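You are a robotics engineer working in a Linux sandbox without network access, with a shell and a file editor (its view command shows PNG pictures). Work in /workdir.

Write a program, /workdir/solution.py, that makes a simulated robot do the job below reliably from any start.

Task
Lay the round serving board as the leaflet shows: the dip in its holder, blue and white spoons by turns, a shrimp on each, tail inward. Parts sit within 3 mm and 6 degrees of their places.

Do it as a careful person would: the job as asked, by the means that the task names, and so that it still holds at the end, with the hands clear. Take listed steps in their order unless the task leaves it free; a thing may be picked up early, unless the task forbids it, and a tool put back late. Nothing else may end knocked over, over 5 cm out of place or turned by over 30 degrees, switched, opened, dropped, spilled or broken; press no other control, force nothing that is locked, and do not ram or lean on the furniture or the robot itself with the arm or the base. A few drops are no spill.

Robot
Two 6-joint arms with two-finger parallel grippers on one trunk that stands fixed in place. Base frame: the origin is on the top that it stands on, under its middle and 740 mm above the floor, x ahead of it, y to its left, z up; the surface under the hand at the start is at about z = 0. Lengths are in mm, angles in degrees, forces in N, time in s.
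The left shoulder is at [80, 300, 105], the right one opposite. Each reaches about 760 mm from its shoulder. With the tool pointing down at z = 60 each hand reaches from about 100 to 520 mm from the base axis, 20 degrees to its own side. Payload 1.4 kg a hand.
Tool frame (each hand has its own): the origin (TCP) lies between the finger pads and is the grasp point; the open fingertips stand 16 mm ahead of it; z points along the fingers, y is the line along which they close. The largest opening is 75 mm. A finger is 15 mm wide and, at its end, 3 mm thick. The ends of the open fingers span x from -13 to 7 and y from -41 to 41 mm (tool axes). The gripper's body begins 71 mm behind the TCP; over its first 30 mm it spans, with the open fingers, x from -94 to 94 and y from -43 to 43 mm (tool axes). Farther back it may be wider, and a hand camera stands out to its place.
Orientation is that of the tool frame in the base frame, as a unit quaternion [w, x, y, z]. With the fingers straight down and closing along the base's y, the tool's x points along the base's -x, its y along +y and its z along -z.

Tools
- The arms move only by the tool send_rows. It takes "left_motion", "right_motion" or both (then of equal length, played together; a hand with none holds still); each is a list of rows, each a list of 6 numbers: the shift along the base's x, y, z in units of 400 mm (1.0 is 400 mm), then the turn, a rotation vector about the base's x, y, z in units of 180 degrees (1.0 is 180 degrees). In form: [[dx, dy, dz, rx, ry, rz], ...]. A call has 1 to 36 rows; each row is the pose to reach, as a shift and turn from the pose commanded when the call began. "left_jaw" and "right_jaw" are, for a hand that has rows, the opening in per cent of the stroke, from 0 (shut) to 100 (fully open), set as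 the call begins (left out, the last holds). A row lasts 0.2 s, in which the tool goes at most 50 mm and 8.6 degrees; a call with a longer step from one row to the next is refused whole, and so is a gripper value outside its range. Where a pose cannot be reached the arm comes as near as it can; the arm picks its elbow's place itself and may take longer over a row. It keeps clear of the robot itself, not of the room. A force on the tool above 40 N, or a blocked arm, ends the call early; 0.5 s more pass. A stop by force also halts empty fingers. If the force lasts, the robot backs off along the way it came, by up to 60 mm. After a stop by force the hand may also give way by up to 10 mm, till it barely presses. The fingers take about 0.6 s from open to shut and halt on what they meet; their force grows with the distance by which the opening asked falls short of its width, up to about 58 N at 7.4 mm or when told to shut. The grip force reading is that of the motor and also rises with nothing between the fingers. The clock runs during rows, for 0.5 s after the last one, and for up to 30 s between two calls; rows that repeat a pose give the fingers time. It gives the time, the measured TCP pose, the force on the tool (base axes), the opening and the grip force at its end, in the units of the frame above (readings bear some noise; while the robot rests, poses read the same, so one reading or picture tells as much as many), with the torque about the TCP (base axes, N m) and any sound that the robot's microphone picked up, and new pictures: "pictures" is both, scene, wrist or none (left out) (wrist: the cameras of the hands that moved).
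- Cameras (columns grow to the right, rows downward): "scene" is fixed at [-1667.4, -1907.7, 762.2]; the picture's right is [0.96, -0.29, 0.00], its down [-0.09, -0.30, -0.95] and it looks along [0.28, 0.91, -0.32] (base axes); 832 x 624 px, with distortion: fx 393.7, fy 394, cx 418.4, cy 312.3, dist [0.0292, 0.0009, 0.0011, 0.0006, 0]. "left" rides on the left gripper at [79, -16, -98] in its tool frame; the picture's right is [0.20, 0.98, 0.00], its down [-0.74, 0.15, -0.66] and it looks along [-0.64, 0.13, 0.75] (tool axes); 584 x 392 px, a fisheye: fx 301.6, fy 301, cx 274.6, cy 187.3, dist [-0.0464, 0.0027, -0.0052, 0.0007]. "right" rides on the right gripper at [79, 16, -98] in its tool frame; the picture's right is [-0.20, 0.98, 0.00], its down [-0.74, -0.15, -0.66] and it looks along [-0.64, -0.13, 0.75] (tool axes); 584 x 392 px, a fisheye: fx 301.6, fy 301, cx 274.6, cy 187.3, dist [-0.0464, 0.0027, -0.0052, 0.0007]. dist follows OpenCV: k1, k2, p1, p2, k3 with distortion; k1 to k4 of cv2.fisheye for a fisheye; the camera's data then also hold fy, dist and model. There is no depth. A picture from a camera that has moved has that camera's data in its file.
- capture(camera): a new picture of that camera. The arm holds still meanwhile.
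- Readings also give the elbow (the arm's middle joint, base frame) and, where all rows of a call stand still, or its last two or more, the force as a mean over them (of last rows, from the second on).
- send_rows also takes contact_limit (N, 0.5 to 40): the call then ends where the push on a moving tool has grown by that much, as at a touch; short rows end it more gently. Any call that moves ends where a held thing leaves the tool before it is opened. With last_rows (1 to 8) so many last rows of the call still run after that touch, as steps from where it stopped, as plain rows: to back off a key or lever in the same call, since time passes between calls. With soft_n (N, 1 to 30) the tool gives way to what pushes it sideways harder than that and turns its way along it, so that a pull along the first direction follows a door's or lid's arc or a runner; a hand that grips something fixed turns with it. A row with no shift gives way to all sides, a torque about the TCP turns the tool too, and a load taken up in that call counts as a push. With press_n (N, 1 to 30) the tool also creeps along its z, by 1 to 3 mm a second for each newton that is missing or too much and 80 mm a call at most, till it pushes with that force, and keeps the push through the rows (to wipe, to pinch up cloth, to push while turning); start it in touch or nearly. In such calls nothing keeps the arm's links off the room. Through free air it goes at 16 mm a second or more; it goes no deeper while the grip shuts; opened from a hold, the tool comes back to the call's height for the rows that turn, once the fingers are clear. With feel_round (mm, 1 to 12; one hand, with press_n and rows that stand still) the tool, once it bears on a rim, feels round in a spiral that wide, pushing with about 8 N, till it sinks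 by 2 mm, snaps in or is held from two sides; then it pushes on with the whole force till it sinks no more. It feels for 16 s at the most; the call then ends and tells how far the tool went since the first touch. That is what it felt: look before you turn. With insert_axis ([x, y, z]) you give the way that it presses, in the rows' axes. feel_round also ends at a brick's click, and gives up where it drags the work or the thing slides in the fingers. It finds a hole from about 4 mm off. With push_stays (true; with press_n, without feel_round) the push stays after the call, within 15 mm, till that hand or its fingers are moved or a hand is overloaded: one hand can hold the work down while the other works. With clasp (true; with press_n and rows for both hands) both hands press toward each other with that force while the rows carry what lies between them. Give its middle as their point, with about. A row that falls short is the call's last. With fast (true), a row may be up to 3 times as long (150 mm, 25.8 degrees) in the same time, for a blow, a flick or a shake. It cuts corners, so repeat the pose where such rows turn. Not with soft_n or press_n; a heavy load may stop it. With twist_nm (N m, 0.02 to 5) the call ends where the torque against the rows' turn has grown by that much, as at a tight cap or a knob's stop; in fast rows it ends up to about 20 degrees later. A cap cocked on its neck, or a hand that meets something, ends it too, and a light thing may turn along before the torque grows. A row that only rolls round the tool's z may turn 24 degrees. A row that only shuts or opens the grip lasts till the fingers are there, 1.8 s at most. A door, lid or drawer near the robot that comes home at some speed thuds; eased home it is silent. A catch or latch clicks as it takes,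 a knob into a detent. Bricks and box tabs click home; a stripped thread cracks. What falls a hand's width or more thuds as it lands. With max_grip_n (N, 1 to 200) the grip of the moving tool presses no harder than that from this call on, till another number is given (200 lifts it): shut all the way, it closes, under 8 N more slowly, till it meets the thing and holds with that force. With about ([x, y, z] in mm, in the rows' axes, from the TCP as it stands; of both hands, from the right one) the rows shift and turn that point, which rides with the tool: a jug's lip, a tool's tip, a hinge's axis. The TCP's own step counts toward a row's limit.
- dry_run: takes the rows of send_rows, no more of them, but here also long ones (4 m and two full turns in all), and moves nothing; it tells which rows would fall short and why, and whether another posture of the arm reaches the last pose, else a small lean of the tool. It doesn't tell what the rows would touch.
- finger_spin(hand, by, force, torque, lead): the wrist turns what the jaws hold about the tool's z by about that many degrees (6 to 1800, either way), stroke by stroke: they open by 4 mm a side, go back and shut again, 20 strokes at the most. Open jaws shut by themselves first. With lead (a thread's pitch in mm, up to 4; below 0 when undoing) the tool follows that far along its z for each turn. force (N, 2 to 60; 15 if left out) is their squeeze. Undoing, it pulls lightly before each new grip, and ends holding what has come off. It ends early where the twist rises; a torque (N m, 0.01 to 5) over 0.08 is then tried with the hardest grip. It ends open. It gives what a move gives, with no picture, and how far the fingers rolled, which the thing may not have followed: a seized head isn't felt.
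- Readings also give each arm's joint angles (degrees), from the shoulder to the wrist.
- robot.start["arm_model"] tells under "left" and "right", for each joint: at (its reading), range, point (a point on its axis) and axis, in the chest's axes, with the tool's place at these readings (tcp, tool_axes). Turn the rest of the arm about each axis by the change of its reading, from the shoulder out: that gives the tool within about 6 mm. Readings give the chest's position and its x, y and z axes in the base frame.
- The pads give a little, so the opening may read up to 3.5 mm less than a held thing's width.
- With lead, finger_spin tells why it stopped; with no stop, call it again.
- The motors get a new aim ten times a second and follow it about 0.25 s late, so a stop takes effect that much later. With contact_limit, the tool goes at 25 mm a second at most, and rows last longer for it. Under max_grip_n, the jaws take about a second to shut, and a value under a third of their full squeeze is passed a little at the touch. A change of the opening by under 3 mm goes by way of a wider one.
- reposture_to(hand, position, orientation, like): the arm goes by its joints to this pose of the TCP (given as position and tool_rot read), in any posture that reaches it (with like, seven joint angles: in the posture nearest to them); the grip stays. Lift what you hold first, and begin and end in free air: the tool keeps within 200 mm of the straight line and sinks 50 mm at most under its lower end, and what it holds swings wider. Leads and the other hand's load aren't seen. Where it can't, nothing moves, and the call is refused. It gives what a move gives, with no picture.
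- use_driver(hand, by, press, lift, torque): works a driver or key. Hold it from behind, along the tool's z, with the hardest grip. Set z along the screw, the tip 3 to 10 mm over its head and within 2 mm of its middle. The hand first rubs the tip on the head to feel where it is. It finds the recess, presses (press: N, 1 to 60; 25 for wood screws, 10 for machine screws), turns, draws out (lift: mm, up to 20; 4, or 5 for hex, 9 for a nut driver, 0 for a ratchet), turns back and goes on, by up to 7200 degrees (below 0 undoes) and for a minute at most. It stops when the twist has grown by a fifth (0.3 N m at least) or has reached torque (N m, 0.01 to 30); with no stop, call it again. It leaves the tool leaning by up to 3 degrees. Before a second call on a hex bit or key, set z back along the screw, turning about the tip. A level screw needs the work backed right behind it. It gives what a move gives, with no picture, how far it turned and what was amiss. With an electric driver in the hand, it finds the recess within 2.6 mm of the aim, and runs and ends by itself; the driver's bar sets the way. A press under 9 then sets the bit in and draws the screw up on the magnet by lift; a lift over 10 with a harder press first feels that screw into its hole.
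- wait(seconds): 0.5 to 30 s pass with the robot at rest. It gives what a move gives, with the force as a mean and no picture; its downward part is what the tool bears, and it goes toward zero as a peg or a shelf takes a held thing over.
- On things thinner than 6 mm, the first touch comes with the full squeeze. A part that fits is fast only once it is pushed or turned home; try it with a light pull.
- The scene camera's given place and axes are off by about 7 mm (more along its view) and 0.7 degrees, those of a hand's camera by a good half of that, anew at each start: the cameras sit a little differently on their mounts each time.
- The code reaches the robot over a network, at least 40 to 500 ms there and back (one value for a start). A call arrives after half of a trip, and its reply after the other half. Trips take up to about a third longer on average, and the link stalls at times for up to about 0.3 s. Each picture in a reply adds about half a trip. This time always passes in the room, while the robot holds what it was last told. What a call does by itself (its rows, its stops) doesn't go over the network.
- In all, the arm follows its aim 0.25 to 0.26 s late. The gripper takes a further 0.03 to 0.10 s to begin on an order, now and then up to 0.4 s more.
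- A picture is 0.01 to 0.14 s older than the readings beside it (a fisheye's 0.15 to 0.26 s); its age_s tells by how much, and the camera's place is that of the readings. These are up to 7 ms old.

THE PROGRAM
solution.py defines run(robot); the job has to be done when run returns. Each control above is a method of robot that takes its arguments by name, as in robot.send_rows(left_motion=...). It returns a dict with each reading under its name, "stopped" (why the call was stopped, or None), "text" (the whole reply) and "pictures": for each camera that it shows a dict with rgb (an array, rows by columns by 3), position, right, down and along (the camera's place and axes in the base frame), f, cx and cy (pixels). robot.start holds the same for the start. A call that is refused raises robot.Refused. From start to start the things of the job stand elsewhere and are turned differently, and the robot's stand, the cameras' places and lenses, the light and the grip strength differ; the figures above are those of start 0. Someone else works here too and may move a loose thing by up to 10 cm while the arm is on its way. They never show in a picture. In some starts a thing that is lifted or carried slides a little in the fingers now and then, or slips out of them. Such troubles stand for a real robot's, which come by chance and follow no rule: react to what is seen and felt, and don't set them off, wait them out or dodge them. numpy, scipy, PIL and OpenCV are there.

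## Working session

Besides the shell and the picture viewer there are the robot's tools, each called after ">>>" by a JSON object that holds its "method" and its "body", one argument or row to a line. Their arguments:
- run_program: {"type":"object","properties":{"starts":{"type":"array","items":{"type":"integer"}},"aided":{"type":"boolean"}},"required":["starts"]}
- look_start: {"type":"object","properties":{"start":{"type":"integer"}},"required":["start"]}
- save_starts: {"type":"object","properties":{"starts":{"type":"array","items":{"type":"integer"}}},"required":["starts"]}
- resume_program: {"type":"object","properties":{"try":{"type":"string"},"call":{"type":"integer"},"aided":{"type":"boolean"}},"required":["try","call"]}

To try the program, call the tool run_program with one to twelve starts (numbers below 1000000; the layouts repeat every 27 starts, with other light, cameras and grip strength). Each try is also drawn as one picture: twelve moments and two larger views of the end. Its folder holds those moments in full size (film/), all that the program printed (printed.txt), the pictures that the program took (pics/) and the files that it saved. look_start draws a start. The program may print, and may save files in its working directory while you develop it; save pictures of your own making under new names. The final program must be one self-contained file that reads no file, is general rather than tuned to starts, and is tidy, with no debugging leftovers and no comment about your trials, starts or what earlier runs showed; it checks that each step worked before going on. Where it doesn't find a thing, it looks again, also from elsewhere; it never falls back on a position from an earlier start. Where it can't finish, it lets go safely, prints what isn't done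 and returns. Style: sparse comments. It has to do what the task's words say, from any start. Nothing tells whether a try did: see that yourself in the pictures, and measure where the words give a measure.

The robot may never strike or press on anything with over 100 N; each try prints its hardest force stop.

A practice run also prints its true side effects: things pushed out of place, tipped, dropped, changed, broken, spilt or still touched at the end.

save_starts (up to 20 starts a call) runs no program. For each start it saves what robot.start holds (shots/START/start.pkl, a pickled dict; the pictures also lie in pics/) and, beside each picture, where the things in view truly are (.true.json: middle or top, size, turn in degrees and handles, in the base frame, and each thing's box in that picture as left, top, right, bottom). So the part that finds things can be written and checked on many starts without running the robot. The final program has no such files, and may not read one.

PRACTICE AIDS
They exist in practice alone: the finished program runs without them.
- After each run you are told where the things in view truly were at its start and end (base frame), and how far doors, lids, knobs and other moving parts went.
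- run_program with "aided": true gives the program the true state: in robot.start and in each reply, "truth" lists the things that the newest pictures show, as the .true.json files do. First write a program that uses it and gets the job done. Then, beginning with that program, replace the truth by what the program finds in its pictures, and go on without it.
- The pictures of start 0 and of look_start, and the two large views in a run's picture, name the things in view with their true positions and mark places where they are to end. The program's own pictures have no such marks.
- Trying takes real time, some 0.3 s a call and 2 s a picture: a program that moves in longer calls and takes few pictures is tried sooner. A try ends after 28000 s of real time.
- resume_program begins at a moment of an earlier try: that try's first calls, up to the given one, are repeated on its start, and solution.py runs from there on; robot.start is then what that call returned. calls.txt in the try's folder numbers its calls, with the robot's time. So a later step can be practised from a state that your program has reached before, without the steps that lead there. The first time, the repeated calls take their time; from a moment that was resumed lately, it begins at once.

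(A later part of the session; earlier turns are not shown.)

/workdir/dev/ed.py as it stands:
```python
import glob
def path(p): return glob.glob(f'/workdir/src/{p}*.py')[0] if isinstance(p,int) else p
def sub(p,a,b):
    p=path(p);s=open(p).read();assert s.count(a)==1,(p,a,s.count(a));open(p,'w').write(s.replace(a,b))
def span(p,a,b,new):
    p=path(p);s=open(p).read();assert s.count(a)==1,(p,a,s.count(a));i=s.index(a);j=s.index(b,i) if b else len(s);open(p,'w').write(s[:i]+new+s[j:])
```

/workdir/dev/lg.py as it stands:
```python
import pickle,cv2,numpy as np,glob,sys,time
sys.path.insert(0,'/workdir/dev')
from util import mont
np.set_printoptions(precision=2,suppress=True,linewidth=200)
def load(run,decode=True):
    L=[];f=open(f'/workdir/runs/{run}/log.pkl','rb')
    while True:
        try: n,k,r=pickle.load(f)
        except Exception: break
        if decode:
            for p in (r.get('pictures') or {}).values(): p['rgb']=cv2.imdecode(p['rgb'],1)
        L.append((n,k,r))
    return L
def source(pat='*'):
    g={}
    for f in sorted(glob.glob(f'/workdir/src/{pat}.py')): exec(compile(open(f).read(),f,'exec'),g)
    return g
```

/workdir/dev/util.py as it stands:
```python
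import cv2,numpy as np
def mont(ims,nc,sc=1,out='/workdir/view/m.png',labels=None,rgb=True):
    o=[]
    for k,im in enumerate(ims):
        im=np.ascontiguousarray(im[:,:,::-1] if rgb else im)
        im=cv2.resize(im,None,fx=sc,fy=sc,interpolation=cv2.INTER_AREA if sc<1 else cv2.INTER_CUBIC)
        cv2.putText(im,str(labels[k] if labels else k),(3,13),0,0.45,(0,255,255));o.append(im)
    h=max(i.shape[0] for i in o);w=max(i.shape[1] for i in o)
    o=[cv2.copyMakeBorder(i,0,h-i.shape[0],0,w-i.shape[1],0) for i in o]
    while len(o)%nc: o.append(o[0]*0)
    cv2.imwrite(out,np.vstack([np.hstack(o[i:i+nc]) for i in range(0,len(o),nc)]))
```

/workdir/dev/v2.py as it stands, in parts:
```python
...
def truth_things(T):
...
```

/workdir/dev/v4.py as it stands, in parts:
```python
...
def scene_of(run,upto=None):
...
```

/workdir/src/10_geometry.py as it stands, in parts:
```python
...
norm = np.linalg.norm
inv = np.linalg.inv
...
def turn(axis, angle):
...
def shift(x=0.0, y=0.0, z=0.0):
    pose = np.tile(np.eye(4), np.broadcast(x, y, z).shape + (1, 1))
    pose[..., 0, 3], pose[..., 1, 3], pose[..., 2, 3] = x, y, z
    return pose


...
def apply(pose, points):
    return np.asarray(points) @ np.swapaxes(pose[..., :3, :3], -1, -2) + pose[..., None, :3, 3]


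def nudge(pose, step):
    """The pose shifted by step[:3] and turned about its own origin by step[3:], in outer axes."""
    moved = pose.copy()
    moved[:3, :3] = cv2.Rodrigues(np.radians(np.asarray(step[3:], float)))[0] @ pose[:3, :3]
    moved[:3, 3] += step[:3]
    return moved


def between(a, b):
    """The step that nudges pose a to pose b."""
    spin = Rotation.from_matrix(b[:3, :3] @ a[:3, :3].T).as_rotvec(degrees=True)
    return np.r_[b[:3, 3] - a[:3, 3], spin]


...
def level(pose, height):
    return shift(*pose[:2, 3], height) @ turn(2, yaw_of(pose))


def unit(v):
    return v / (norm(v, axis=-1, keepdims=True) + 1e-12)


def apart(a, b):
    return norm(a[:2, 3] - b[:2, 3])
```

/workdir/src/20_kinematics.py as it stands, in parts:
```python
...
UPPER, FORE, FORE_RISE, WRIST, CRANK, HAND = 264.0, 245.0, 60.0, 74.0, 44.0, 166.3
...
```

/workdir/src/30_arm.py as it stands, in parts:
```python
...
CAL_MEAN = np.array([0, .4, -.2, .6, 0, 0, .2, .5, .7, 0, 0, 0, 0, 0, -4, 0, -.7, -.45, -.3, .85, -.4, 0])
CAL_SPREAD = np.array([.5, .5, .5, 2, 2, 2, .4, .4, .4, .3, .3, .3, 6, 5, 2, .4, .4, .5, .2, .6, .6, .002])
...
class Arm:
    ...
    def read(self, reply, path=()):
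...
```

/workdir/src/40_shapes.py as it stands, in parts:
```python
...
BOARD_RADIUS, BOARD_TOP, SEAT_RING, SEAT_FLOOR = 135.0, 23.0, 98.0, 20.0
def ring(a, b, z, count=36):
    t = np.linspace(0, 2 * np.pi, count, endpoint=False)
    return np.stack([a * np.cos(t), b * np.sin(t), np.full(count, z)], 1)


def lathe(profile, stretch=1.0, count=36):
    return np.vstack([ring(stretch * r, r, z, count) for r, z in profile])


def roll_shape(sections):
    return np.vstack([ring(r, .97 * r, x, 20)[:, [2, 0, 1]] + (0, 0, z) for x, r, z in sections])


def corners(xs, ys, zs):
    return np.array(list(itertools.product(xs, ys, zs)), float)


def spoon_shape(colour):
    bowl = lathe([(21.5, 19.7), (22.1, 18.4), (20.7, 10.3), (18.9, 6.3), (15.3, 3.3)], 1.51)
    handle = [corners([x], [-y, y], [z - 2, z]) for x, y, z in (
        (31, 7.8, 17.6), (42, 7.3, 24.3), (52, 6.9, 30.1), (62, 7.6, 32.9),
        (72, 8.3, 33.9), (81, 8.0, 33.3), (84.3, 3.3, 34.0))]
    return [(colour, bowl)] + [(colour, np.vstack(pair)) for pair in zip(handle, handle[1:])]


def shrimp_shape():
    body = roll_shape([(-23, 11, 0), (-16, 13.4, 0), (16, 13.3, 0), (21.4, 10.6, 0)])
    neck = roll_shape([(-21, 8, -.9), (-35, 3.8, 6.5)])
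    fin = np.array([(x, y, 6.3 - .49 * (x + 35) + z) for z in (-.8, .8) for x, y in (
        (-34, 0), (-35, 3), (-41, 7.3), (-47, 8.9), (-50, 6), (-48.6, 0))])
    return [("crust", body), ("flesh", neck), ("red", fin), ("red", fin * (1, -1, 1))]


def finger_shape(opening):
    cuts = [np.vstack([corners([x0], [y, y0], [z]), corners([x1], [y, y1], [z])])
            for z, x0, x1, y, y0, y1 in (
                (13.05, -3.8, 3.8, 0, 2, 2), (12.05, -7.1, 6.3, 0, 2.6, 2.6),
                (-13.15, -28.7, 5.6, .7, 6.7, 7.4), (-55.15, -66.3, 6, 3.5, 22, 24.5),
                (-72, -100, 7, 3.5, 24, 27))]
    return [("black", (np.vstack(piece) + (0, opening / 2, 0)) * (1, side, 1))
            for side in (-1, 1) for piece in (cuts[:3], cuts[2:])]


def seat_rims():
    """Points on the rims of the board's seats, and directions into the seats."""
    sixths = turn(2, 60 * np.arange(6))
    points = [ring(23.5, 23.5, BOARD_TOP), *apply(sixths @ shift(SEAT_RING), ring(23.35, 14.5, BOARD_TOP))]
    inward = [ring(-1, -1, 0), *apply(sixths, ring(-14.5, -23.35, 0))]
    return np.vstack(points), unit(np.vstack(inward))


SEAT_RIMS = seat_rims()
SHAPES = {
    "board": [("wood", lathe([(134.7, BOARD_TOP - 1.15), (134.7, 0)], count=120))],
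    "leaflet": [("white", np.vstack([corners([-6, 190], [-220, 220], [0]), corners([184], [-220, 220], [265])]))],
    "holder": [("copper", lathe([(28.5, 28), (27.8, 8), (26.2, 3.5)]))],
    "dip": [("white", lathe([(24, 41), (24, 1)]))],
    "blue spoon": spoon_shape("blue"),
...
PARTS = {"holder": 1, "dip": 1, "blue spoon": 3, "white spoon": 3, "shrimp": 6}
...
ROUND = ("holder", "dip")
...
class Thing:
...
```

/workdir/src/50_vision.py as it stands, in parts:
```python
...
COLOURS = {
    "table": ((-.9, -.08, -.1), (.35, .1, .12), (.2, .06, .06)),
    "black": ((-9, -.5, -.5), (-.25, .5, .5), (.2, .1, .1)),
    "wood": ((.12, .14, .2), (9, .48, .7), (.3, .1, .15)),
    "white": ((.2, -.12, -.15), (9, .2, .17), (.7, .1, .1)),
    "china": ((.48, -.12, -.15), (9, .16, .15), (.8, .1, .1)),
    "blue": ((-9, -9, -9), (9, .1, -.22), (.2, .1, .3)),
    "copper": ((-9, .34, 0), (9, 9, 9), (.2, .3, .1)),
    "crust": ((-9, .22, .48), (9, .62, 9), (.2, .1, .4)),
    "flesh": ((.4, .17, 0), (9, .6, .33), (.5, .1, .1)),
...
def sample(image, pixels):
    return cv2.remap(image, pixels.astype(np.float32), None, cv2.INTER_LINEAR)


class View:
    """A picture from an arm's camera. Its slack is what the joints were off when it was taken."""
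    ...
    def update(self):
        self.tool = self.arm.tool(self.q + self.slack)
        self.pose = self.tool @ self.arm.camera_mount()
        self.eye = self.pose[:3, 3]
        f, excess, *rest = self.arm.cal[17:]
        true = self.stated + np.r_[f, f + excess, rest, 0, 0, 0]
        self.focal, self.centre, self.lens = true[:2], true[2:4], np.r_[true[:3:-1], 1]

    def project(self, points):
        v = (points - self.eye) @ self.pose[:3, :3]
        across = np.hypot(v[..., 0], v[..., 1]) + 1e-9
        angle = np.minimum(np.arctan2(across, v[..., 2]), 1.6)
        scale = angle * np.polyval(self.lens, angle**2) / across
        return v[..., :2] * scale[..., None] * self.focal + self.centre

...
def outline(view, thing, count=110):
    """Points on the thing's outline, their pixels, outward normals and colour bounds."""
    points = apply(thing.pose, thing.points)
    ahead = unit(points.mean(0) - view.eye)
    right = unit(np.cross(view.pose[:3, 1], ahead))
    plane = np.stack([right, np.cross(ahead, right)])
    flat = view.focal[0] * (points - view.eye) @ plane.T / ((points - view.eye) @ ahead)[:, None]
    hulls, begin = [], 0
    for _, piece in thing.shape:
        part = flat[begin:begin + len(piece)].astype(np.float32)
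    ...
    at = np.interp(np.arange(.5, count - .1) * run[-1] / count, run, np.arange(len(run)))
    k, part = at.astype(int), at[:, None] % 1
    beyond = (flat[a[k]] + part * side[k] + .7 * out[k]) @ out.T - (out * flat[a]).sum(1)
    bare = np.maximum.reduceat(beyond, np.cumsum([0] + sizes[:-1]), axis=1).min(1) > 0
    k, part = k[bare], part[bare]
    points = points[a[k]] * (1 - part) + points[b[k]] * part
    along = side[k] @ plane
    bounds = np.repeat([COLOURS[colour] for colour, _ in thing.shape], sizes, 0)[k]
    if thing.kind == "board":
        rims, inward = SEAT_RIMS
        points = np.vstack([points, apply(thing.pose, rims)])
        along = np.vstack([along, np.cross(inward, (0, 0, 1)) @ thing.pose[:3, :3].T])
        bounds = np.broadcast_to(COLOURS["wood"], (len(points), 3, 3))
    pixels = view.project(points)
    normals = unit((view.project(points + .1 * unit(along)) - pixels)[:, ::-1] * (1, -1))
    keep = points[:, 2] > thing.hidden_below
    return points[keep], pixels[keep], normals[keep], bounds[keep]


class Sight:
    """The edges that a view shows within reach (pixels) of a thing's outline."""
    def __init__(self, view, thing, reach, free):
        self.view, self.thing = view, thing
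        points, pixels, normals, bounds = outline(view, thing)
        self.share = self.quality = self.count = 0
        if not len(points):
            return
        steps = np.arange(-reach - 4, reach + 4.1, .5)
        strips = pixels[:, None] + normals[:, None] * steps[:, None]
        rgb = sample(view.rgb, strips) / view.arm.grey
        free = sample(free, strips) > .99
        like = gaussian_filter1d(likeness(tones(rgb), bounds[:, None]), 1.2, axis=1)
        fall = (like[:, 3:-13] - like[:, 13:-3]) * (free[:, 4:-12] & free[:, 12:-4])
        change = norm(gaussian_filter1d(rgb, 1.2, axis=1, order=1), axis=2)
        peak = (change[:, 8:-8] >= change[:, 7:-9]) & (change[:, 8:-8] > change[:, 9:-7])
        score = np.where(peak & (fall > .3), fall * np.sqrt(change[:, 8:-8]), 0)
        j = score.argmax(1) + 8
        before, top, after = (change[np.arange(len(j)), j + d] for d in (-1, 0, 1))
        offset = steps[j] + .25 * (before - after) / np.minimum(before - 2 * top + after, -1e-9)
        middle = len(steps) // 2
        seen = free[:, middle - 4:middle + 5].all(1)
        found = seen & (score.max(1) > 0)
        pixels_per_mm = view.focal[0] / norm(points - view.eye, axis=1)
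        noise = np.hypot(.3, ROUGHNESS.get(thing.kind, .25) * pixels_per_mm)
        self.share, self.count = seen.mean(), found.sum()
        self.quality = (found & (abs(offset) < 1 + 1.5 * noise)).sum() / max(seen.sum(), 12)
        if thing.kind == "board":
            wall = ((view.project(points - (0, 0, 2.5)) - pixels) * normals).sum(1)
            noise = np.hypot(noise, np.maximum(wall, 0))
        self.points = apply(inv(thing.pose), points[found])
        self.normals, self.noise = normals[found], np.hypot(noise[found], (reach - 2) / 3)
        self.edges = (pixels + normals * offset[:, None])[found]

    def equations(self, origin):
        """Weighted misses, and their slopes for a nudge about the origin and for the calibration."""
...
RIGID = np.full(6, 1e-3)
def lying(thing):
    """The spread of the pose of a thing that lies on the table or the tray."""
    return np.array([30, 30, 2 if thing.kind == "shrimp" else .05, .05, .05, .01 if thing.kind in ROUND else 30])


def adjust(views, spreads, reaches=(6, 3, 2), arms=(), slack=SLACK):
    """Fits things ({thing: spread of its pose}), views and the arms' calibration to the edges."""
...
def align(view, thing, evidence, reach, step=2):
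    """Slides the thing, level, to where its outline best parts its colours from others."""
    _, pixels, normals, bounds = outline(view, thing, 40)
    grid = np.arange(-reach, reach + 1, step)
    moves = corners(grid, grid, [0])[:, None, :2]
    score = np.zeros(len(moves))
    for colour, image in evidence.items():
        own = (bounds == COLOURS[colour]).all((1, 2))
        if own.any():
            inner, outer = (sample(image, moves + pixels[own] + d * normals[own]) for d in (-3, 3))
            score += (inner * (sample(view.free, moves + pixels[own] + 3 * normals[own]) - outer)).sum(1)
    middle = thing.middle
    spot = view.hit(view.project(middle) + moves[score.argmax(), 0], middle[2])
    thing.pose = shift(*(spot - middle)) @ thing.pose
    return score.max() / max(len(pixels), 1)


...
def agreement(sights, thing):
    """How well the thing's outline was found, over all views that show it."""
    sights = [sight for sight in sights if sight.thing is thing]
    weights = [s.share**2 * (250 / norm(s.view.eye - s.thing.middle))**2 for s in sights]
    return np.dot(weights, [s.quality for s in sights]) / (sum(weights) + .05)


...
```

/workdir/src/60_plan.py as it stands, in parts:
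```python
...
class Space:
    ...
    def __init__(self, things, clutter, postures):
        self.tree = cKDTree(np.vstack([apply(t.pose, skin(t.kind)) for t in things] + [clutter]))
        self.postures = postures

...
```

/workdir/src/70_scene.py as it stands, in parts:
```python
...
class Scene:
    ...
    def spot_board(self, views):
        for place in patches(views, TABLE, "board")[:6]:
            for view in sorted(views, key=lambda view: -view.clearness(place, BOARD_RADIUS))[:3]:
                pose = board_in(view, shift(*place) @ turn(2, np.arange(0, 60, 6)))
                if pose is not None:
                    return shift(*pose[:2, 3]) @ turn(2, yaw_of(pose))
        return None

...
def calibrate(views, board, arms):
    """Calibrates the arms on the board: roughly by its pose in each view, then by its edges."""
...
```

```bash
cd /workdir/dev && cat > h1.py <<'EOF'
from v4 import *
def closeups(run):
    S,V,L=scene_of(run,10000);n0=int(open(f'/workdir/runs/{run}/notes.txt').read()[1:].split()[0])
    W=[v for v in V if v.i<=n0];S.board=Thing('board',S.spot_board(W));calibrate(W,S.board,S.arms)
    for v in V: v.update()
    TB=[t for t in truth_things(L[0][2]['truth']) if t.kind=='board'][0];off=S.board.pose[:3,3]-TB.pose[:3,3]
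    C=[v for v in V if v.i>n0];out=[]
    for k,kind in enumerate(PARTS):
        grp={}
        for v in C[14*k:14*k+14]:
            T=[t for t in truth_things(v.truth) if t.kind==kind and apart(t.pose,v.tool)<75]
            if T: t=min(T,key=lambda t:apart(t.pose,v.tool));grp.setdefault(tuple(t.t['centre']),(t,[]))[1].append(v)
        if not grp: continue
        t,U=max(grp.values(),key=lambda g:len(g[1]));t.pose=shift(*off)@t.pose
        sg=adjust(U,{t:lying(t)},(14,8,4,2,2));print(run,kind,len(U),round(agreement(sg,t),2),between(shift(*off)@t.true,t.pose),np.std([v.slack for v in U],0),np.sort([s.quality for s in sg])[:4])
        out.append((t,U))
    return S,out
def crop(v,t,size=200,reach=3):
    u=v.project(apply(t.pose,t.points));c=(u.min(0)+u.max(0))/2;h=(u.max(0)-u.min(0)).max()/2+14;sc=size/(2*h)
    M=np.array([[sc,0,size/2-sc*c[0]],[0,sc,size/2-sc*c[1]]]);im=cv2.warpAffine((255*np.clip(v.rgb/255,0,1)**.7).astype(np.uint8),M,(size,size),flags=cv2.INTER_CUBIC)
    for p in outline(v,t,50)[1]: cv2.circle(im,np.round(M@[*p,1]).astype(int),1,(0,255,0),-1)
    return im
if __name__=='__main__':
    D=[]
    for s in (0,10,31,38):
        S,out=closeups('015_start%d'%s)
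        for t,U in out:
            for v in U: v.arm.robot=None
            D.append((s,t.kind,t.pose,[dict(v.__dict__,arm=v.arm.__dict__,rgb=v.rgb.astype(np.float16),free=v.free.astype(np.uint8)) for v in U]))
    pickle.dump(D,open('close.pkl','wb'))
EOF
rm -f c1.pkl; time python h1.py; cat > h2.py <<'EOF'
from h1 import *
def data():
    o=[]
    for s,kind,pose,U in pickle.load(open('/workdir/dev/close.pkl','rb')):
        W=[]
        for d in U:
            v=View.__new__(View);v.__dict__.update(d);a=Arm.__new__(Arm);a.__dict__.update(d['arm']);v.arm=a;v.rgb=v.rgb.astype(np.float32);v.free=v.free.astype(np.float32);W.append(v)
        o.append((s,Thing(kind,pose),W))
    return o
if __name__=='__main__':
    ims=[]
    for kind in ('holder','dip','white spoon','shrimp'):
        X=sorted([(unit(v.eye-t.middle)[2],i,v,t) for s,t,W in data() if t.kind==kind for i,v in enumerate(W) if Sight(v,t,2,v.free).share>.85],key=lambda x:x[0])
        ims+=[crop(x[2],x[3],300) for x in X[:3]+[X[len(X)//2],X[-1]]]
    mont(ims,5,1)
EOF
python h2.py
```

```text
015_start0 holder 14 0.88 [0.28 0.85 0.03 0.   0.02 0.  ] [0.06 0.02 0.03 0.04 0.04 0.01] [0.5  0.82 0.86 0.88]
015_start0 dip 14 0.84 [ 1.32 -0.51  0.04 -0.   -0.   -0.  ] [0.09 0.02 0.04 0.07 0.06 0.01] [0.56 0.69 0.71 0.76]
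015_start0 blue spoon 14 0.85 [-0.33  1.08 -0.01 -0.09 -0.01 -0.29] [0.07 0.03 0.03 0.07 0.06 0.07] [0.65 0.78 0.81 0.82]
015_start0 white spoon 14 0.8 [-0.82  2.06  0.04  0.   -0.15  0.52] [0.08 0.04 0.04 0.09 0.05 0.07] [0.61 0.66 0.73 0.73]
015_start0 shrimp 14 0.76 [ 0.99 -0.47  0.9  -0.    0.    0.14] [0.05 0.01 0.03 0.07 0.03 0.01] [0.6  0.61 0.68 0.71]
015_start10 holder 8 0.85 [ 3.77 -1.4   0.02  0.01  0.01  0.  ] [0.09 0.04 0.04 0.06 0.04 0.01] [0.6  0.82 0.9  0.91]
015_start10 dip 14 0.82 [-1.35 -2.54  0.05 -0.02  0.01  0.  ] [0.12 0.04 0.05 0.09 0.07 0.01] [0.58 0.64 0.69 0.7 ]
015_start10 blue spoon 14 0.84 [ 2.86  0.16  0.   -0.05  0.01 -0.85] [0.06 0.03 0.03 0.06 0.06 0.04] [0.78 0.79 0.79 0.81]
015_start10 white spoon 14 0.86 [ 4.44  0.61  0.07  0.02  0.09 -0.75] [0.07 0.03 0.04 0.09 0.07 0.08] [0.64 0.73 0.74 0.75]
015_start10 shrimp 14 0.83 [-2.8  -2.29  1.09 -0.02 -0.   -0.79] [0.07 0.02 0.03 0.06 0.05 0.01] [0.44 0.6  0.76 0.85]
015_start31 holder 14 0.81 [ 1.46 -0.47  0.07 -0.01  0.02  0.  ] [0.14 0.05 0.04 0.1  0.07 0.01] [0.62 0.73 0.73 0.75]
015_start31 dip 12 0.66 [ 0.43 -1.48  0.06 -0.02 -0.01  0.  ] [0.13 0.05 0.06 0.1  0.06 0.01] [0.39 0.43 0.43 0.57]
015_start31 blue spoon 14 0.86 [ 1.09 -0.36  0.03 -0.05  0.    0.29] [0.08 0.03 0.04 0.09 0.06 0.06] [0.71 0.76 0.79 0.79]
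015_start31 white spoon 14 0.21 [ 0.22 12.41 -0.01 -0.    0.   -3.04] [0.05 0.03 0.05 0.08 0.06 0.02] [0.01 0.02 0.05 0.06]
015_start31 shrimp 14 0.71 [-0.18 -1.09  0.16  0.02  0.   -0.44] [0.07 0.02 0.02 0.04 0.04 0.01] [0.4  0.51 0.6  0.6 ]
015_start38 holder 14 0.84 [-0.25  1.2   0.06 -0.01  0.03 -0.  ] [0.1  0.03 0.03 0.05 0.05 0.01] [0.78 0.79 0.8  0.81]
015_start38 dip 14 0.73 [ 0.94 -1.21  0.03 -0.01 -0.    0.  ] [0.07 0.02 0.03 0.06 0.04 0.01] [0.09 0.49 0.54 0.63]
015_start38 blue spoon 14 0.87 [-0.3   0.87  0.02 -0.05 -0.02  0.64] [0.08 0.03 0.03 0.06 0.04 0.05] [0.76 0.77 0.81 0.82]
015_start38 white spoon 14 0.8 [-3.05 -1.05 -0.09 -0.05  0.    0.14] [0.05 0.05 0.05 0.06 0.06 0.07] [0.52 0.55 0.63 0.65]
015_start38 shrimp 14 0.74 [ 0.19 -2.32  0.2  -0.02  0.02 -0.02] [0.06 0.02 0.02 0.04 0.03 0.01] [0.51 0.55 0.64 0.66]
real	0m33.841s
user	0m37.080s
sys	0m1.879s
```

View /workdir/view/m.png

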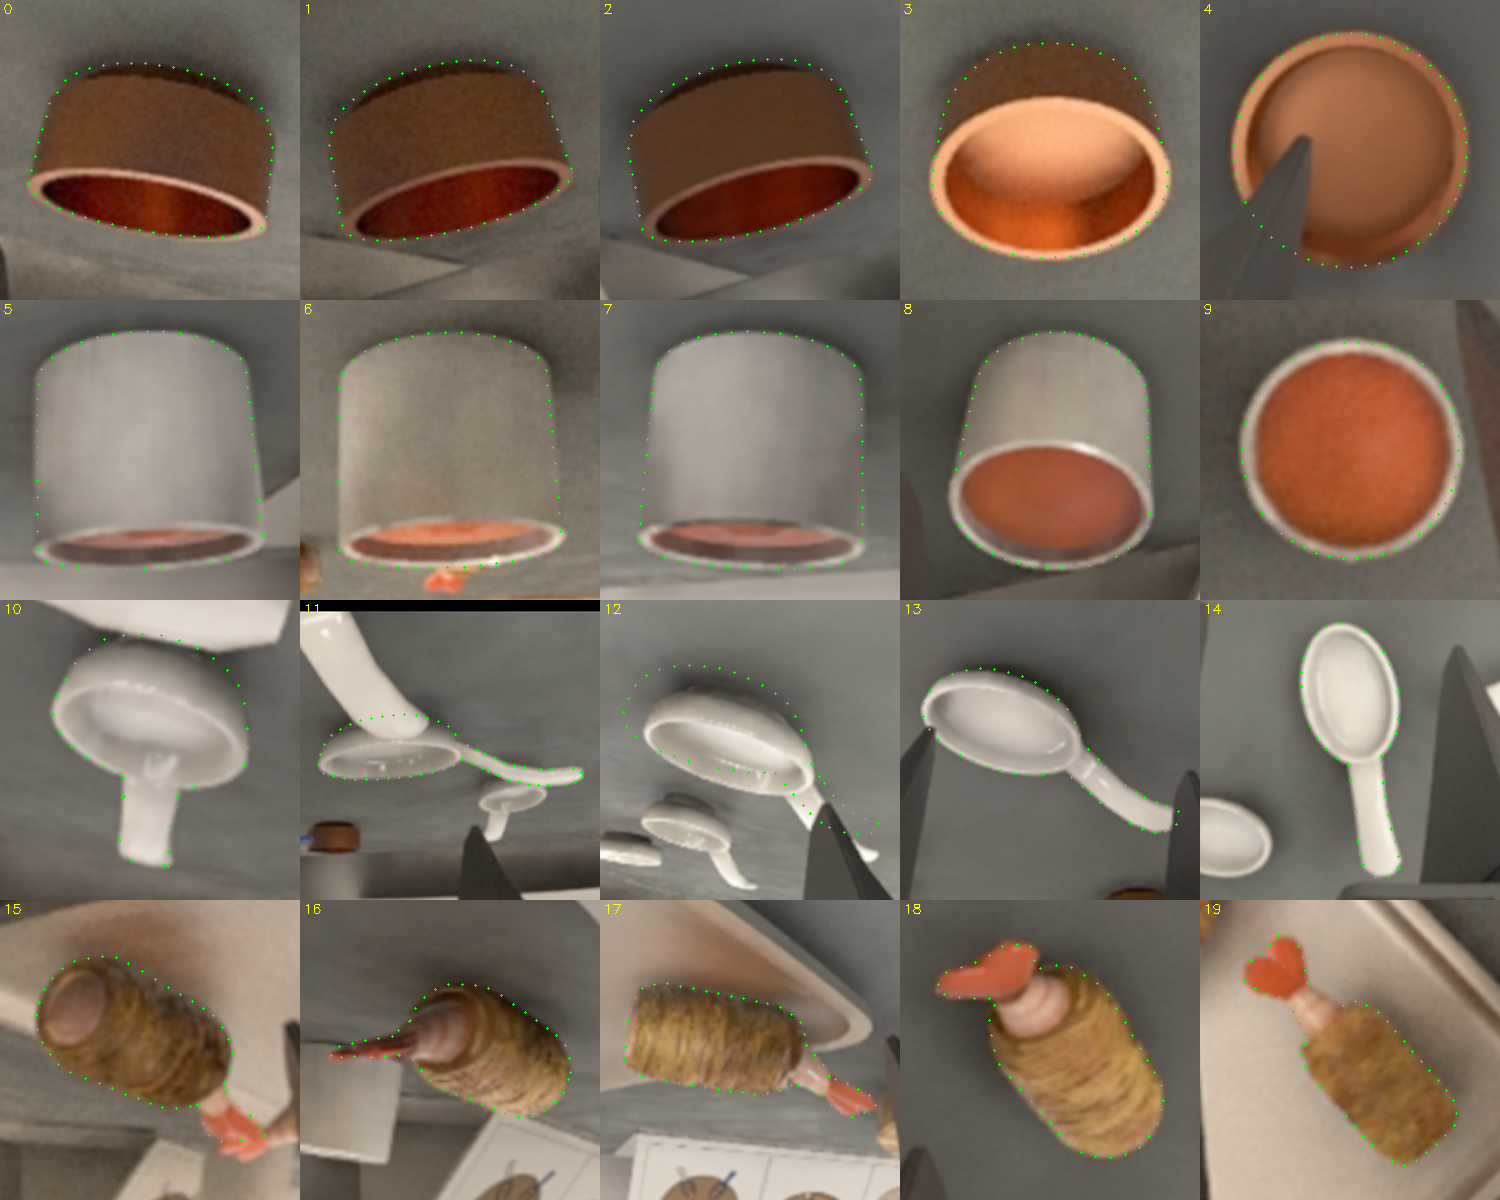

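```bash
cd /workdir/dev && python - <<'EOF'
from ed import *
sub(50,'"copper": ((-9, .34, 0), (9, 9, 9), (.2, .3, .1)),','"copper": ((-9, .42, 0), (9, 9, 9), (.2, .66, .1)),')
sub(50,'peak & (fall > .3)','peak & (fall > .22)')
sub(50,'''        self.points = apply(inv(thing.pose), points[found])
''','''        noise = np.hypot(noise, .1 / (top + .01))
        self.points = apply(inv(thing.pose), points[found])
''')
EOF
cat > h3.py <<'EOF'
from h2 import *
def holder(p,c=None): return [('copper',lathe([p[0:2],p[2:4]])),('copper',lathe([(p[4],p[3]),p[4:6]]))]
def dip(p,c=None): return [('white',lathe([p[0:2],p[2:4]]))]
def spoon(p,c):
    bowl=np.vstack([ring(*r) for r in np.c_[p[:10].reshape(5,2),[p[10],18,10.5,6.5,3.5]]]+[ring(22,13.2,0)])
    X=[31,42,52,62,72,81,p[11]];H=[corners([x],[-y,y],[z-p[12],z]) for x,(y,z) in zip(X,p[13:].reshape(7,2))]
    return [(c,bowl)]+[(c,np.vstack(q)) for q in zip(H,H[1:])]
def shrimp(p,c=None):
    body=roll_shape([(p[0],p[1],0),(-16,p[2],0),(16,p[3],0),(-p[0],p[4],0)])*(1,1,p[5]/13)
    neck=roll_shape([(-21,p[6],p[7]),(-35,p[8],p[9])])
    fin=np.array([(x,y,p[10]+p[11]*(-35-x)/15+z) for z in(-.8,.8) for x,y in((-34,0),(-35,p[12]),(-41,p[13]),(p[14],p[15]),(p[16],6),(p[17],0))])
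    return [("crust",body),("flesh",neck),("red",fin),("red",fin*(1,-1,1))]
M={'holder':(holder,[28.5,28,28.3,6,22,0.5]),'dip':(dip,[24,41,24,1]),
 'spoon':(spoon,[32.5,21.5,33.4,22.1,31.3,20.7,28.5,18.9,23.1,15.3,19.7,84.3,2,7.8,17.6,7.3,24.3,6.9,30.1,7.6,32.9,8.3,33.9,8,33.3,3.3,34]),
 'shrimp':(shrimp,[-22.2,11,13.4,13.3,10.6,13,8,-.9,3.8,6.5,6.3,7.35,3,7.3,-46.2,8.9,-49.2,-47.8])}
D=data()
for name in sys.argv[1:]:
    fn,p0=M[name];p0=np.array(p0,float);p=p0.copy();X=[(s,t,W) for s,t,W in D if name in t.kind and (s,t.kind)!=(31,'white spoon')]
    for it in range(6):
        Ns,Hs,Ks,Ws,ag,sw=[],[],[],[],[],[]
        for s,t,W in X:
            t.__init__(t.kind,level(t.pose,t.pose[2,3] if name=='shrimp' else 0),fn(p,t.kind.split()[0]));sp=lying(t);sp[2]=.4
            sg=adjust(W,{t:sp},(4,3,3));ag.append(agreement(sg,t));dd=[]
            for x in sg:
                if x.quality<.5: continue
                v=x.view;P=apply(t.pose,x.points);pr=v.project(P+.01*np.eye(4,3,-1)[:,None]);m=((pr-x.edges)*x.normals).sum(-1);g=(m[1:]-m[0]).T/.01
                N=unit(g)@t.pose[:3,:3];d=-m[0]/norm(g,axis=1);h=(N*x.points).sum(1)
                k=np.argmin([abs((N@q.T).max(1)-h)+np.maximum(0,np.maximum(q.min(0)-x.points,x.points-q.max(0))).sum(1) for _,q in t.shape],0)
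                Ns.append(N);Hs.append(h+d);Ks.append(k);Ws.append(norm(g,axis=1)/x.noise);dd.append(d)
            sw.append(np.median(np.concatenate(dd)))
        N,H,K,Wt=map(np.concatenate,(Ns,Hs,Ks,Ws))
        def res(p):
            r=np.zeros(len(N))
            for k,(_,q) in enumerate(fn(p,'white')): r[K==k]=(N[K==k]@q.T).max(1,initial=-999)-H[K==k]
            return np.r_[r*Wt,(p-p0)*3]
        p=least_squares(res,p,loss='soft_l1',max_nfev=12,diff_step=1e-3).x
    print(name,p.round(1).tolist(),'\n agree',np.array(ag),'\n swell',np.array(sw),'\n z',np.array([t.pose[2,3] for s,t,W in X]),'mad',np.median(abs(res(p)[:len(N)]/Wt)))
EOF
export OMP_NUM_THREADS=1 OPENBLAS_NUM_THREADS=1; python h3.py holder dip shrimp & python h3.py spoon; wait
```

```text
spoon [33.0, 22.0, 33.2, 21.9, 31.1, 20.2, 27.6, 17.5, 23.1, 15.3, 19.1, 84.8, 2.1, 7.7, 17.3, 6.9, 24.5, 6.7, 29.9, 7.3, 32.6, 8.2, 33.6, 8.2, 32.4, 3.2, 32.9] 
 agree [0.85 0.84 0.86 0.88 0.87 0.89 0.87] 
 swell [-0.02  0.06 -0.09  0.04 -0.06  0.01  0.01] 
 z [-0.2   0.87  0.15  1.2   0.63  0.34 -1.42] mad 0.21312577199112903
holder [28.8, 27.4, 28.0, 6.8, 20.9, 0.5] 
 agree [0.92 0.87 0.89 0.91] 
 swell [-0.    0.16  0.03  0.12] 
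 z [0.34 0.64 1.29 0.87] mad 0.280346650647612
dip [24.3, 40.8, 24.1, 1.4] 
 agree [0.87 0.85 0.76 0.8 ] 
 swell [-0.02 -0.    0.08  0.02] 
 z [0.8  1.23 1.58 0.73] mad 0.10056235257626155
shrimp [-21.9, 11.1, 13.5, 13.3, 10.8, 12.2, 7.9, -0.4, 3.5, 6.9, 6.7, 7.3, 3.1, 7.8, -46.1, 8.9, -49.2, -47.7] 
 agree [0.83 0.86 0.8  0.82] 
 swell [ 0.    0.17 -0.01  0.08] 
 z [18.73 14.71 17.88 17.9 ] mad 0.27520289106605755
```

```bash
cd /workdir/dev && python - <<'EOF'
from ed import *
span(40,'def roll_shape','def corners','''def roll_shape(sections):
    return np.vstack([ring(r, .93 * r, x, 20)[:, [2, 0, 1]] + (0, 0, z) for x, r, z in sections])


''')
span(40,'def spoon_shape','def finger_shape','''def spoon_shape(colour):
    bowl = np.vstack([ring(*size) for size in (
        (33, 21.9, 19.5), (33.2, 22, 18.3), (31.1, 20.2, 10.8), (27.6, 17.5, 6.8), (22, 13.2, 0))])
    handle = [corners([x], [-y, y], [z - 2.1, z]) for x, y, z in (
        (31, 7.7, 17.7), (42, 6.9, 24.9), (52, 6.7, 30.3), (62, 7.3, 33),
        (72, 8.2, 34), (81, 8.2, 32.9), (84.8, 3.2, 33.2))]
    return [(colour, bowl)] + [(colour, np.vstack(pair)) for pair in zip(handle, handle[1:])]


def shrimp_shape():
    body = roll_shape([(-22, 11.1, 0), (-16, 13.5, 0), (16, 13.3, 0), (22, 10.8, 0)])
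    neck = roll_shape([(-21, 7.9, -.4), (-35, 3.5, 6.9)])
    fin = np.array([(x, y, 6.7 - .49 * (x + 35) + z) for z in (-.8, .8) for x, y in (
        (-34, 0), (-35, 3.1), (-41, 7.8), (-46.1, 8.9), (-49.2, 6), (-47.7, 0))])
    return [("crust", body), ("flesh", neck), ("red", fin), ("red", fin * (1, -1, 1))]


''')
span(40,'def seat_rims','SHAPES = {','''def rim(a, b, z, poses=np.eye(4)):
    """Points on the edge of a hollow, and directions along it."""
    along = ring(-b, -a, 0) @ turn(2, 90)[:3, :3] @ np.swapaxes(poses[..., :3, :3], -1, -2)
    return np.c_[apply(poses, ring(a, b, z)).reshape(-1, 3), along.reshape(-1, 3)]


RIMS = {
    "board": ("wood", np.vstack([rim(23.5, 23.5, BOARD_TOP),
                                 rim(23.35, 14.5, BOARD_TOP, turn(2, 60 * np.arange(6)) @ shift(SEAT_RING))])),
    "holder": ("lip", rim(25.5, 25.5, 27.8)),
    "dip": ("white", rim(21.5, 21.5, 41)),
}
''')
sub(40,'[("copper", lathe([(28.5, 28), (27.8, 8), (26.2, 3.5)]))]','[("copper", lathe([(28.7, 27.8), (28.1, 7)])), ("copper", lathe([(21, 7), (21, .8)]))]')
sub(40,'lathe([(24, 41), (24, 1)])','lathe([(24.3, 41), (24.1, 1.4)])')
sub(50,'''    "crust":''','''    "lip": ((-9, -9, -9), (9, .72, 9), (.2, .6, .1)),
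    "crust":''')
span(50,'''    if thing.kind == "board":
        rims, inward''','''    pixels = view.project(points)
    normals''','''    outer = len(points)
    if thing.kind in RIMS:
        colour, rims = RIMS[thing.kind]
        points = np.vstack([points, apply(thing.pose, rims[:, :3])])
        along = np.vstack([along, rims[:, 3:] @ thing.pose[:3, :3].T])
        bounds = np.vstack([bounds, np.broadcast_to(COLOURS[colour], (len(rims), 3, 3))])
''')
sub(50,'return points[keep], pixels[keep], normals[keep], bounds[keep]','return points[keep], pixels[keep], normals[keep], bounds[keep], np.flatnonzero(keep) >= outer')
sub(50,'''"""Points on the thing's outline, their pixels, outward normals and colour bounds."""''','''"""Points on the outline and inner rims: pixels, outward normals, colour bounds, which are inner."""''')
sub(50,'points, pixels, normals, bounds = outline(view, thing)','points, pixels, normals, bounds, inner = outline(view, thing)')
sub(50,'''    _, pixels, normals, bounds = outline(view, thing, 40)
''','''    _, pixels, normals, bounds, inner = outline(view, thing, 40)
    if thing.kind in PARTS:
        pixels, normals, bounds = pixels[~inner], normals[~inner], bounds[~inner]
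''')
sub(50,'''            inner, outer = (sample(image, moves + pixels[own] + d * normals[own]) for d in (-3, 3))
            score += (inner * (sample(view.free, moves + pixels[own] + 3 * normals[own]) - outer)).sum(1)''','''            within, beyond = (sample(image, moves + pixels[own] + d * normals[own]) for d in (-3, 3))
            score += (within * (sample(view.free, moves + pixels[own] + 3 * normals[own]) - beyond)).sum(1)''')
span(50,'        self.share, self.count = seen.mean()','        self.points = apply','''        telling = ~inner | (thing.kind == "board")
        self.share, self.count = seen[telling].sum() / max(telling.sum(), 1), found.sum()
        self.quality = (found & (abs(offset) < 1 + 1.5 * noise))[telling].sum() / max(seen[telling].sum(), 12)
        wall = ((view.project(points - (0, 0, 2.5)) - pixels) * normals).sum(1) * inner * (thing.kind != "holder")
        noise = norm([noise, np.maximum(wall, 0), .1 / (top + .01)], axis=0)
''')
EOF
cat > h4.py <<'EOF'
from h2 import *
import collections
E=collections.defaultdict(list);Rr=collections.defaultdict(list)
for s,t,W in data():
    if (s,t.kind)==(31,'white spoon'): continue
    sp=lying(t);sp[2]=1;sg=adjust(W,{t:sp},(4,3,2));P=t.pose;o=[]
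    for x in sg:
        if t.kind in RIMS and x.count:
            v=x.view;k=abs(norm(x.points[:,:2],axis=1)-norm(RIMS[t.kind][1][0,:2]))<.01;Pw=apply(P,x.points[k]);o+=list(-((x.edges[k]-v.project(Pw))*x.normals[k]).sum(1)*norm(Pw-v.eye,axis=1)/300)
    e=[]
    for v in W:
        if unit(v.eye-t.middle)[2]<.5: continue
        t.pose=nudge(P,[1,-1,.5,0,0,0]);g=adjust([copy.copy(v)],{t:np.array([5,5,5,.3,.3,.01 if t.kind in ROUND else 4])},(10,5,3,2),slack=RIGID)
        if g and g[0].share>.7: e.append([between(P,t.pose)[:3]@unit(v.eye-t.middle),g[0].quality])
    e=np.array(e);print(s,'%-12s'%t.kind,'z %.1f'%P[2,3],'rim out %.2f n %d'%(np.median(o),len(o)/len(W)) if o else '','depth err %.2f +- %.2f'%(e[:,0].mean(),e[:,0].std()),'q',np.sort(e[:,1])[:3])
EOF
python h4.py | sort -k2,3
```

```text
0 blue spoon   z -0.5  depth err -0.56 +- 0.82 q [0.84 0.85 0.87]
10 blue spoon   z -0.0  depth err -0.76 +- 1.67 q [0.87 0.88 0.89]
31 blue spoon   z 0.6  depth err -0.46 +- 0.88 q [0.84 0.88 0.91]
38 blue spoon   z 0.2  depth err 0.01 +- 0.85 q [0.89 0.91 0.94]
0 dip          z 1.2 rim out 0.15 n 35 depth err 0.59 +- 0.41 q [0.8  0.81 0.85]
10 dip          z 2.1 rim out 0.20 n 35 depth err 0.86 +- 0.49 q [0.64 0.74 0.77]
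31 dip          z 2.5 rim out 0.10 n 34 depth err 0.81 +- 0.21 q [0.75 0.76 0.93]
38 dip          z 1.2 rim out 0.21 n 35 depth err 0.88 +- 0.30 q [0.63 0.74 0.76]
0 holder       z 0.9 rim out -0.07 n 27 depth err -0.05 +- 0.89 q [0.38 0.83 0.93]
10 holder       z 1.4 rim out -0.05 n 23 depth err 0.17 +- 0.43 q [0.9  0.94 0.96]
31 holder       z 2.6 rim out -0.04 n 28 depth err -0.41 +- 1.01 q [0.67 0.83 0.9 ]
38 holder       z 1.9 rim out -0.01 n 30 depth err 0.18 +- 0.55 q [0.8  0.86 0.89]
0 shrimp       z 18.6  depth err -0.69 +- 1.73 q [0.74 0.83 0.85]
10 shrimp       z 14.7  depth err -0.21 +- 1.01 q [0.7  0.83 0.9 ]
31 shrimp       z 17.8  depth err -0.90 +- 0.98 q [0.76 0.83 0.89]
38 shrimp       z 17.8  depth err -0.29 +- 1.03 q [0.8  0.83 0.83]
0 white spoon  z 0.9  depth err -0.17 +- 0.84 q [0.89 0.98 0.99]
10 white spoon  z 1.2  depth err -0.15 +- 0.79 q [0.86 0.99 0.99]
38 white spoon  z -2.1  depth err -0.91 +- 0.77 q [0.81 0.87 0.94]
```

```bash
cd /workdir/dev && sed -i 's/rim(21.5, 21.5, 41)/rim(21.65, 21.65, 41)/' ../src/40_shapes.py && cat > g1.py <<'EOF'
from v4 import *
# per sight: normal equations in [miss, thing(6), camera(6)] for later structural fits
def collect(run):
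    S,V,L=scene_of(run,10000 if run[:3]=='015' else None);n0=int(open(f'/workdir/runs/{run}/notes.txt').read()[1:].split()[0])
    W=[v for v in V if v.i<=n0];S.board=Thing('board',S.spot_board(W));calibrate(W,S.board,S.arms)
    T=truth_things(L[0][2]['truth']+[t for v in W for t in v.truth]);B=[t for t in T if t.kind=='board'][0];off=S.board.pose[:3,3]-B.pose[:3,3]
    for t in T: t.pose=shift(*off)@t.pose
    B.pose=S.board.pose
    U=[]
    for v in V:
        v.update();now=truth_things(v.truth)
        if all(any(apart(a.true,b.true)<.1 for b in T) for a in now if apart(a.pose,v.tool)<250): U.append(v)
    sg=adjust(U,{t:lying(t) for t in T},(10,6,3,2,2),S.arms);out=[]
    for x in sg:
        if x.count<10 or x.quality<.55: continue
        keep=x.view.slope;x.view.slope=np.eye(6);m,a,c=x.equations(x.thing.pose[:3,3]);x.view.slope=keep;R=np.c_[m,a,c[:,:6]]
        out.append((U.index(x.view),T.index(x.thing),R.T@R))
    print(run,len(U),len(out),np.std([v.slack for v in U],0))
    return dict(arms=[(a.foot,a.mount,a.cal) for a in S.arms],views=[(S.arms.index(v.arm),v.q,v.pose) for v in U],things=[(t.kind,t.pose,t.true) for t in T],sights=out)
if __name__=='__main__':
    for run in sys.argv[1:]: pickle.dump(collect(run),open('g_%s.pkl'%run,'wb'))
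EOF
export OMP_NUM_THREADS=1 OPENBLAS_NUM_THREADS=1; python g1.py 015_start0 015_start10 012_start39 012_start40 014_start3 & python g1.py 015_start31 015_start38 012_start46 012_start53 014_start6; wait
cat > g2.py <<'EOF'
from lg import *
globals().update(source('[1-5]0*'))
sin=lambda a:np.sin(np.radians(a));cos=lambda a:np.cos(np.radians(a))
NAMES='j2sin j2cos23 j3cos23 j4cosp j5sin j3cosp j2cosp j6sin g1 g2 g3 g4 g5 g6 off upper fore rise wrist hand crank'.split()
for j in range(6): NAMES+=['s%d_%d'%(j+1,h) for h in(1,2)]+['c%d_%d'%(j+1,h) for h in(1,2)]
NG=len(NAMES)
def cam(foot,mount,cal,q,g):
    p=q[1:4].sum();b=cal[:6].copy()
    b[1]+=g[0]*sin(q[1])+g[1]*(cos(q[1]+q[2]-10)-1)+g[6]*cos(p);b[2]+=g[2]*(cos(q[1]+q[2]-10)-1)+g[5]*cos(p);b[3]+=(.35+g[3])*cos(p);b[4]-=(.27+g[4])*sin(q[4])*sin(p);b[5]+=g[7]*sin(q[5])*cos(p)
    b+=g[8:14]*(q-[0,0,0,70,0,0])/100
    h=g[21:].reshape(6,4);b+=h[:,0]*sin(q)+h[:,1]*sin(2*q)+h[:,2]*cos(q)+h[:,3]*cos(2*q)
    q=q+b
    T=turn(2,q[0])@shift(20+g[14])@turn(1,q[1])@shift(z=UPPER+g[15])@turn(1,q[2])@shift(FORE+g[16],0,FORE_RISE+g[17])@turn(1,q[3])@shift(WRIST+g[18])@turn(2,q[4])@turn(0,q[5])@shift(HAND+g[19],0,-CRANK-g[20])@turn(1,90)
    return nudge(foot,np.r_[cal[12:17],0])@T@nudge(np.eye(4),cal[6:12])@mount
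KINDS=list(PARTS)
def system(f):
    D=pickle.load(open(f,'rb'));nv,nt=len(D['views']),len(D['things']);na=17+NG;n=1+2*na+6*nt+6*nv;H=np.zeros((n,n));J=[]
    for a,q,P in D['views']:
        foot,mount,cal=D['arms'][a];x=np.r_[cal[:17],np.zeros(NG)];F=lambda x:between(P,cam(foot,mount,x[:17],q,x[17:]));r=F(x)
        J.append((r,np.stack([(F(x+.01*e)-r)/.01 for e in np.eye(na)],1)))
    for v,t,N in D['sights']:
        a=D['views'][v][0];r,j=J[v];idx=np.r_[0,1+a*na+np.arange(na),1+2*na+6*t+np.arange(6),1+2*na+6*nt+6*v+np.arange(6)]
        M=np.zeros((13,len(idx)));M[0,0]=1;M[7:,0]=r;M[7:,1:1+na]=j;M[1:7,1+na:7+na]=np.eye(6);M[7:,7+na:]=j[:,:6];H[np.ix_(idx,idx)]+=M.T@N@M
    def prior(i,cur,sig):
        e=np.zeros(n);e[0]=cur/sig;e[i]=1/sig;k=[0,i];H[np.ix_(k,k)]+=np.outer(e[k],e[k])
    for a in range(2):
        for k in range(17): prior(1+a*na+k,D['arms'][a][2][k]-CAL_MEAN[k],CAL_SPREAD[k]*(3 if k in(1,2,14,16) else 1))
    for t,(kind,P,Tr) in enumerate(D['things']):
        d=between(Tr,P);d[5]=0
        for k in range(6): prior(1+2*na+6*t+k,d[k],[.4,.4,.5 if kind=='shrimp' else .25,.1,.1,1][k])
    for v in range(nv):
        for k in range(6): prior(1+2*na+6*nt+6*v+k,0,[.09,.04,.04,.07,.07,.07][k])
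    m=1+2*na;return H[:m,:m]-H[:m,m:]@np.linalg.solve(H[m:,m:],H[m:,:m]),[x[2] for x in D['arms']]
def solve(SY,glob_,per={}):
    na=17+NG;n=1+NG+len(SY)*2*na;H=np.zeros((n,n))
    for r,(h,c) in enumerate(SY):
        M=np.zeros((1+2*na,n));M[0,0]=1;o=1+NG+r*2*na;M[1:,o:o+2*na]=np.eye(2*na)
        for a in range(2):
            M[18+a*na:1+(a+1)*na,1:1+NG]=np.eye(NG)
            for k,nm in enumerate(NAMES): H[o+a*na+17+k,o+a*na+17+k]+=per.get(nm,1e-4)**-2
        H+=M.T@h@M
    for k,nm in enumerate(NAMES): H[1+k,1+k]+=(5 if nm in glob_ else 1e-4)**-2.
    C=inv(H[1:,1:]);x=-C@H[1:,0];chi=H[0,0]+H[0,1:]@x
    ev=chi+np.linalg.slogdet(H[1:,1:])[1]+2*sum(np.log(5 if nm in glob_ else 1e-4)+2*len(SY)*np.log(per.get(nm,1e-4)) for nm in NAMES)
    return chi,ev,{nm:'%.2f±%.2f'%(x[k],C[k,k]**.5) for k,nm in enumerate(NAMES) if nm in glob_},x[NG:].reshape(-1,na)+np.array([np.r_[c[:17],np.zeros(NG)] for h,cs in SY for c in cs])
if __name__=='__main__':
    SY=[system(f) for f in sorted(glob.glob('g_0*.pkl'))];pickle.dump(SY,open('sy.pkl','wb'));ch=[];print(solve(SY,ch)[:2])
    for it in range(6):
        R=sorted((solve(SY,ch+[nm])[0],nm) for nm in NAMES[:21] if nm not in ch);ch.append(R[0][1]);print([(round(c),n) for c,n in R[:4]],solve(SY,ch)[2])
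EOF
unset OMP_NUM_THREADS OPENBLAS_NUM_THREADS; time python g2.py
```

```text
015_start31 70 166 [0.05 0.05 0.03 0.07 0.04 0.05]
015_start38 108 380 [0.06 0.05 0.04 0.06 0.06 0.06]
012_start46 40 173 [0.04 0.04 0.03 0.06 0.05 0.05]
012_start53 42 155 [0.06 0.04 0.04 0.1  0.07 0.07]
014_start6 40 169 [0.07 0.04 0.03 0.07 0.05 0.04]
015_start0 108 422 [0.04 0.04 0.03 0.08 0.06 0.05]
015_start10 66 262 [0.05 0.03 0.03 0.07 0.05 0.04]
012_start39 38 179 [0.07 0.04 0.05 0.09 0.1  0.07]
012_start40 40 162 [0.05 0.04 0.03 0.07 0.05 0.05]
014_start3 38 175 [0.04 0.03 0.03 0.05 0.04 0.04]
(np.float64(19262.37996638417), np.float64(21055.719807887428))
[(18892, 'j2sin'), (18892, 'g2'), (19055, 'off'), (19161, 'g3')] {'j2sin': '0.23±0.01'}
[(18818, 'j4cosp'), (18859, 'j3cosp'), (18862, 'g4'), (18862, 'wrist')] {'j2sin': '0.23±0.01', 'j4cosp': '0.21±0.02'}
[(18809, 'hand'), (18811, 'j5sin'), (18811, 'g5'), (18813, 'fore')] {'j2sin': '0.23±0.01', 'j4cosp': '0.23±0.03', 'hand': '0.41±0.14'}
[(18794, 'j5sin'), (18794, 'g5'), (18804, 'fore'), (18804, 'j6sin')] {'j2sin': '0.24±0.01', 'j4cosp': '0.26±0.03', 'j5sin': '0.09±0.02', 'hand': '0.60±0.14'}
[(18789, 'j6sin'), (18789, 'j2cosp'), (18790, 'g1'), (18790, 'fore')] {'j2sin': '0.24±0.01', 'j4cosp': '0.26±0.03', 'j5sin': '0.09±0.02', 'j6sin': '0.06±0.03', 'hand': '0.59±0.14'}
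[(18785, 'g3'), (18785, 'j2cosp'), (18785, 'fore'), (18785, 'g1')] {'j2sin': '0.26±0.01', 'j4cosp': '0.26±0.03', 'j5sin': '0.09±0.02', 'j6sin': '0.06±0.03', 'g3': '0.05±0.02', 'hand': '0.62±0.14'}
real	0m31.525s
user	0m52.995s
sys	0m2.525s
```

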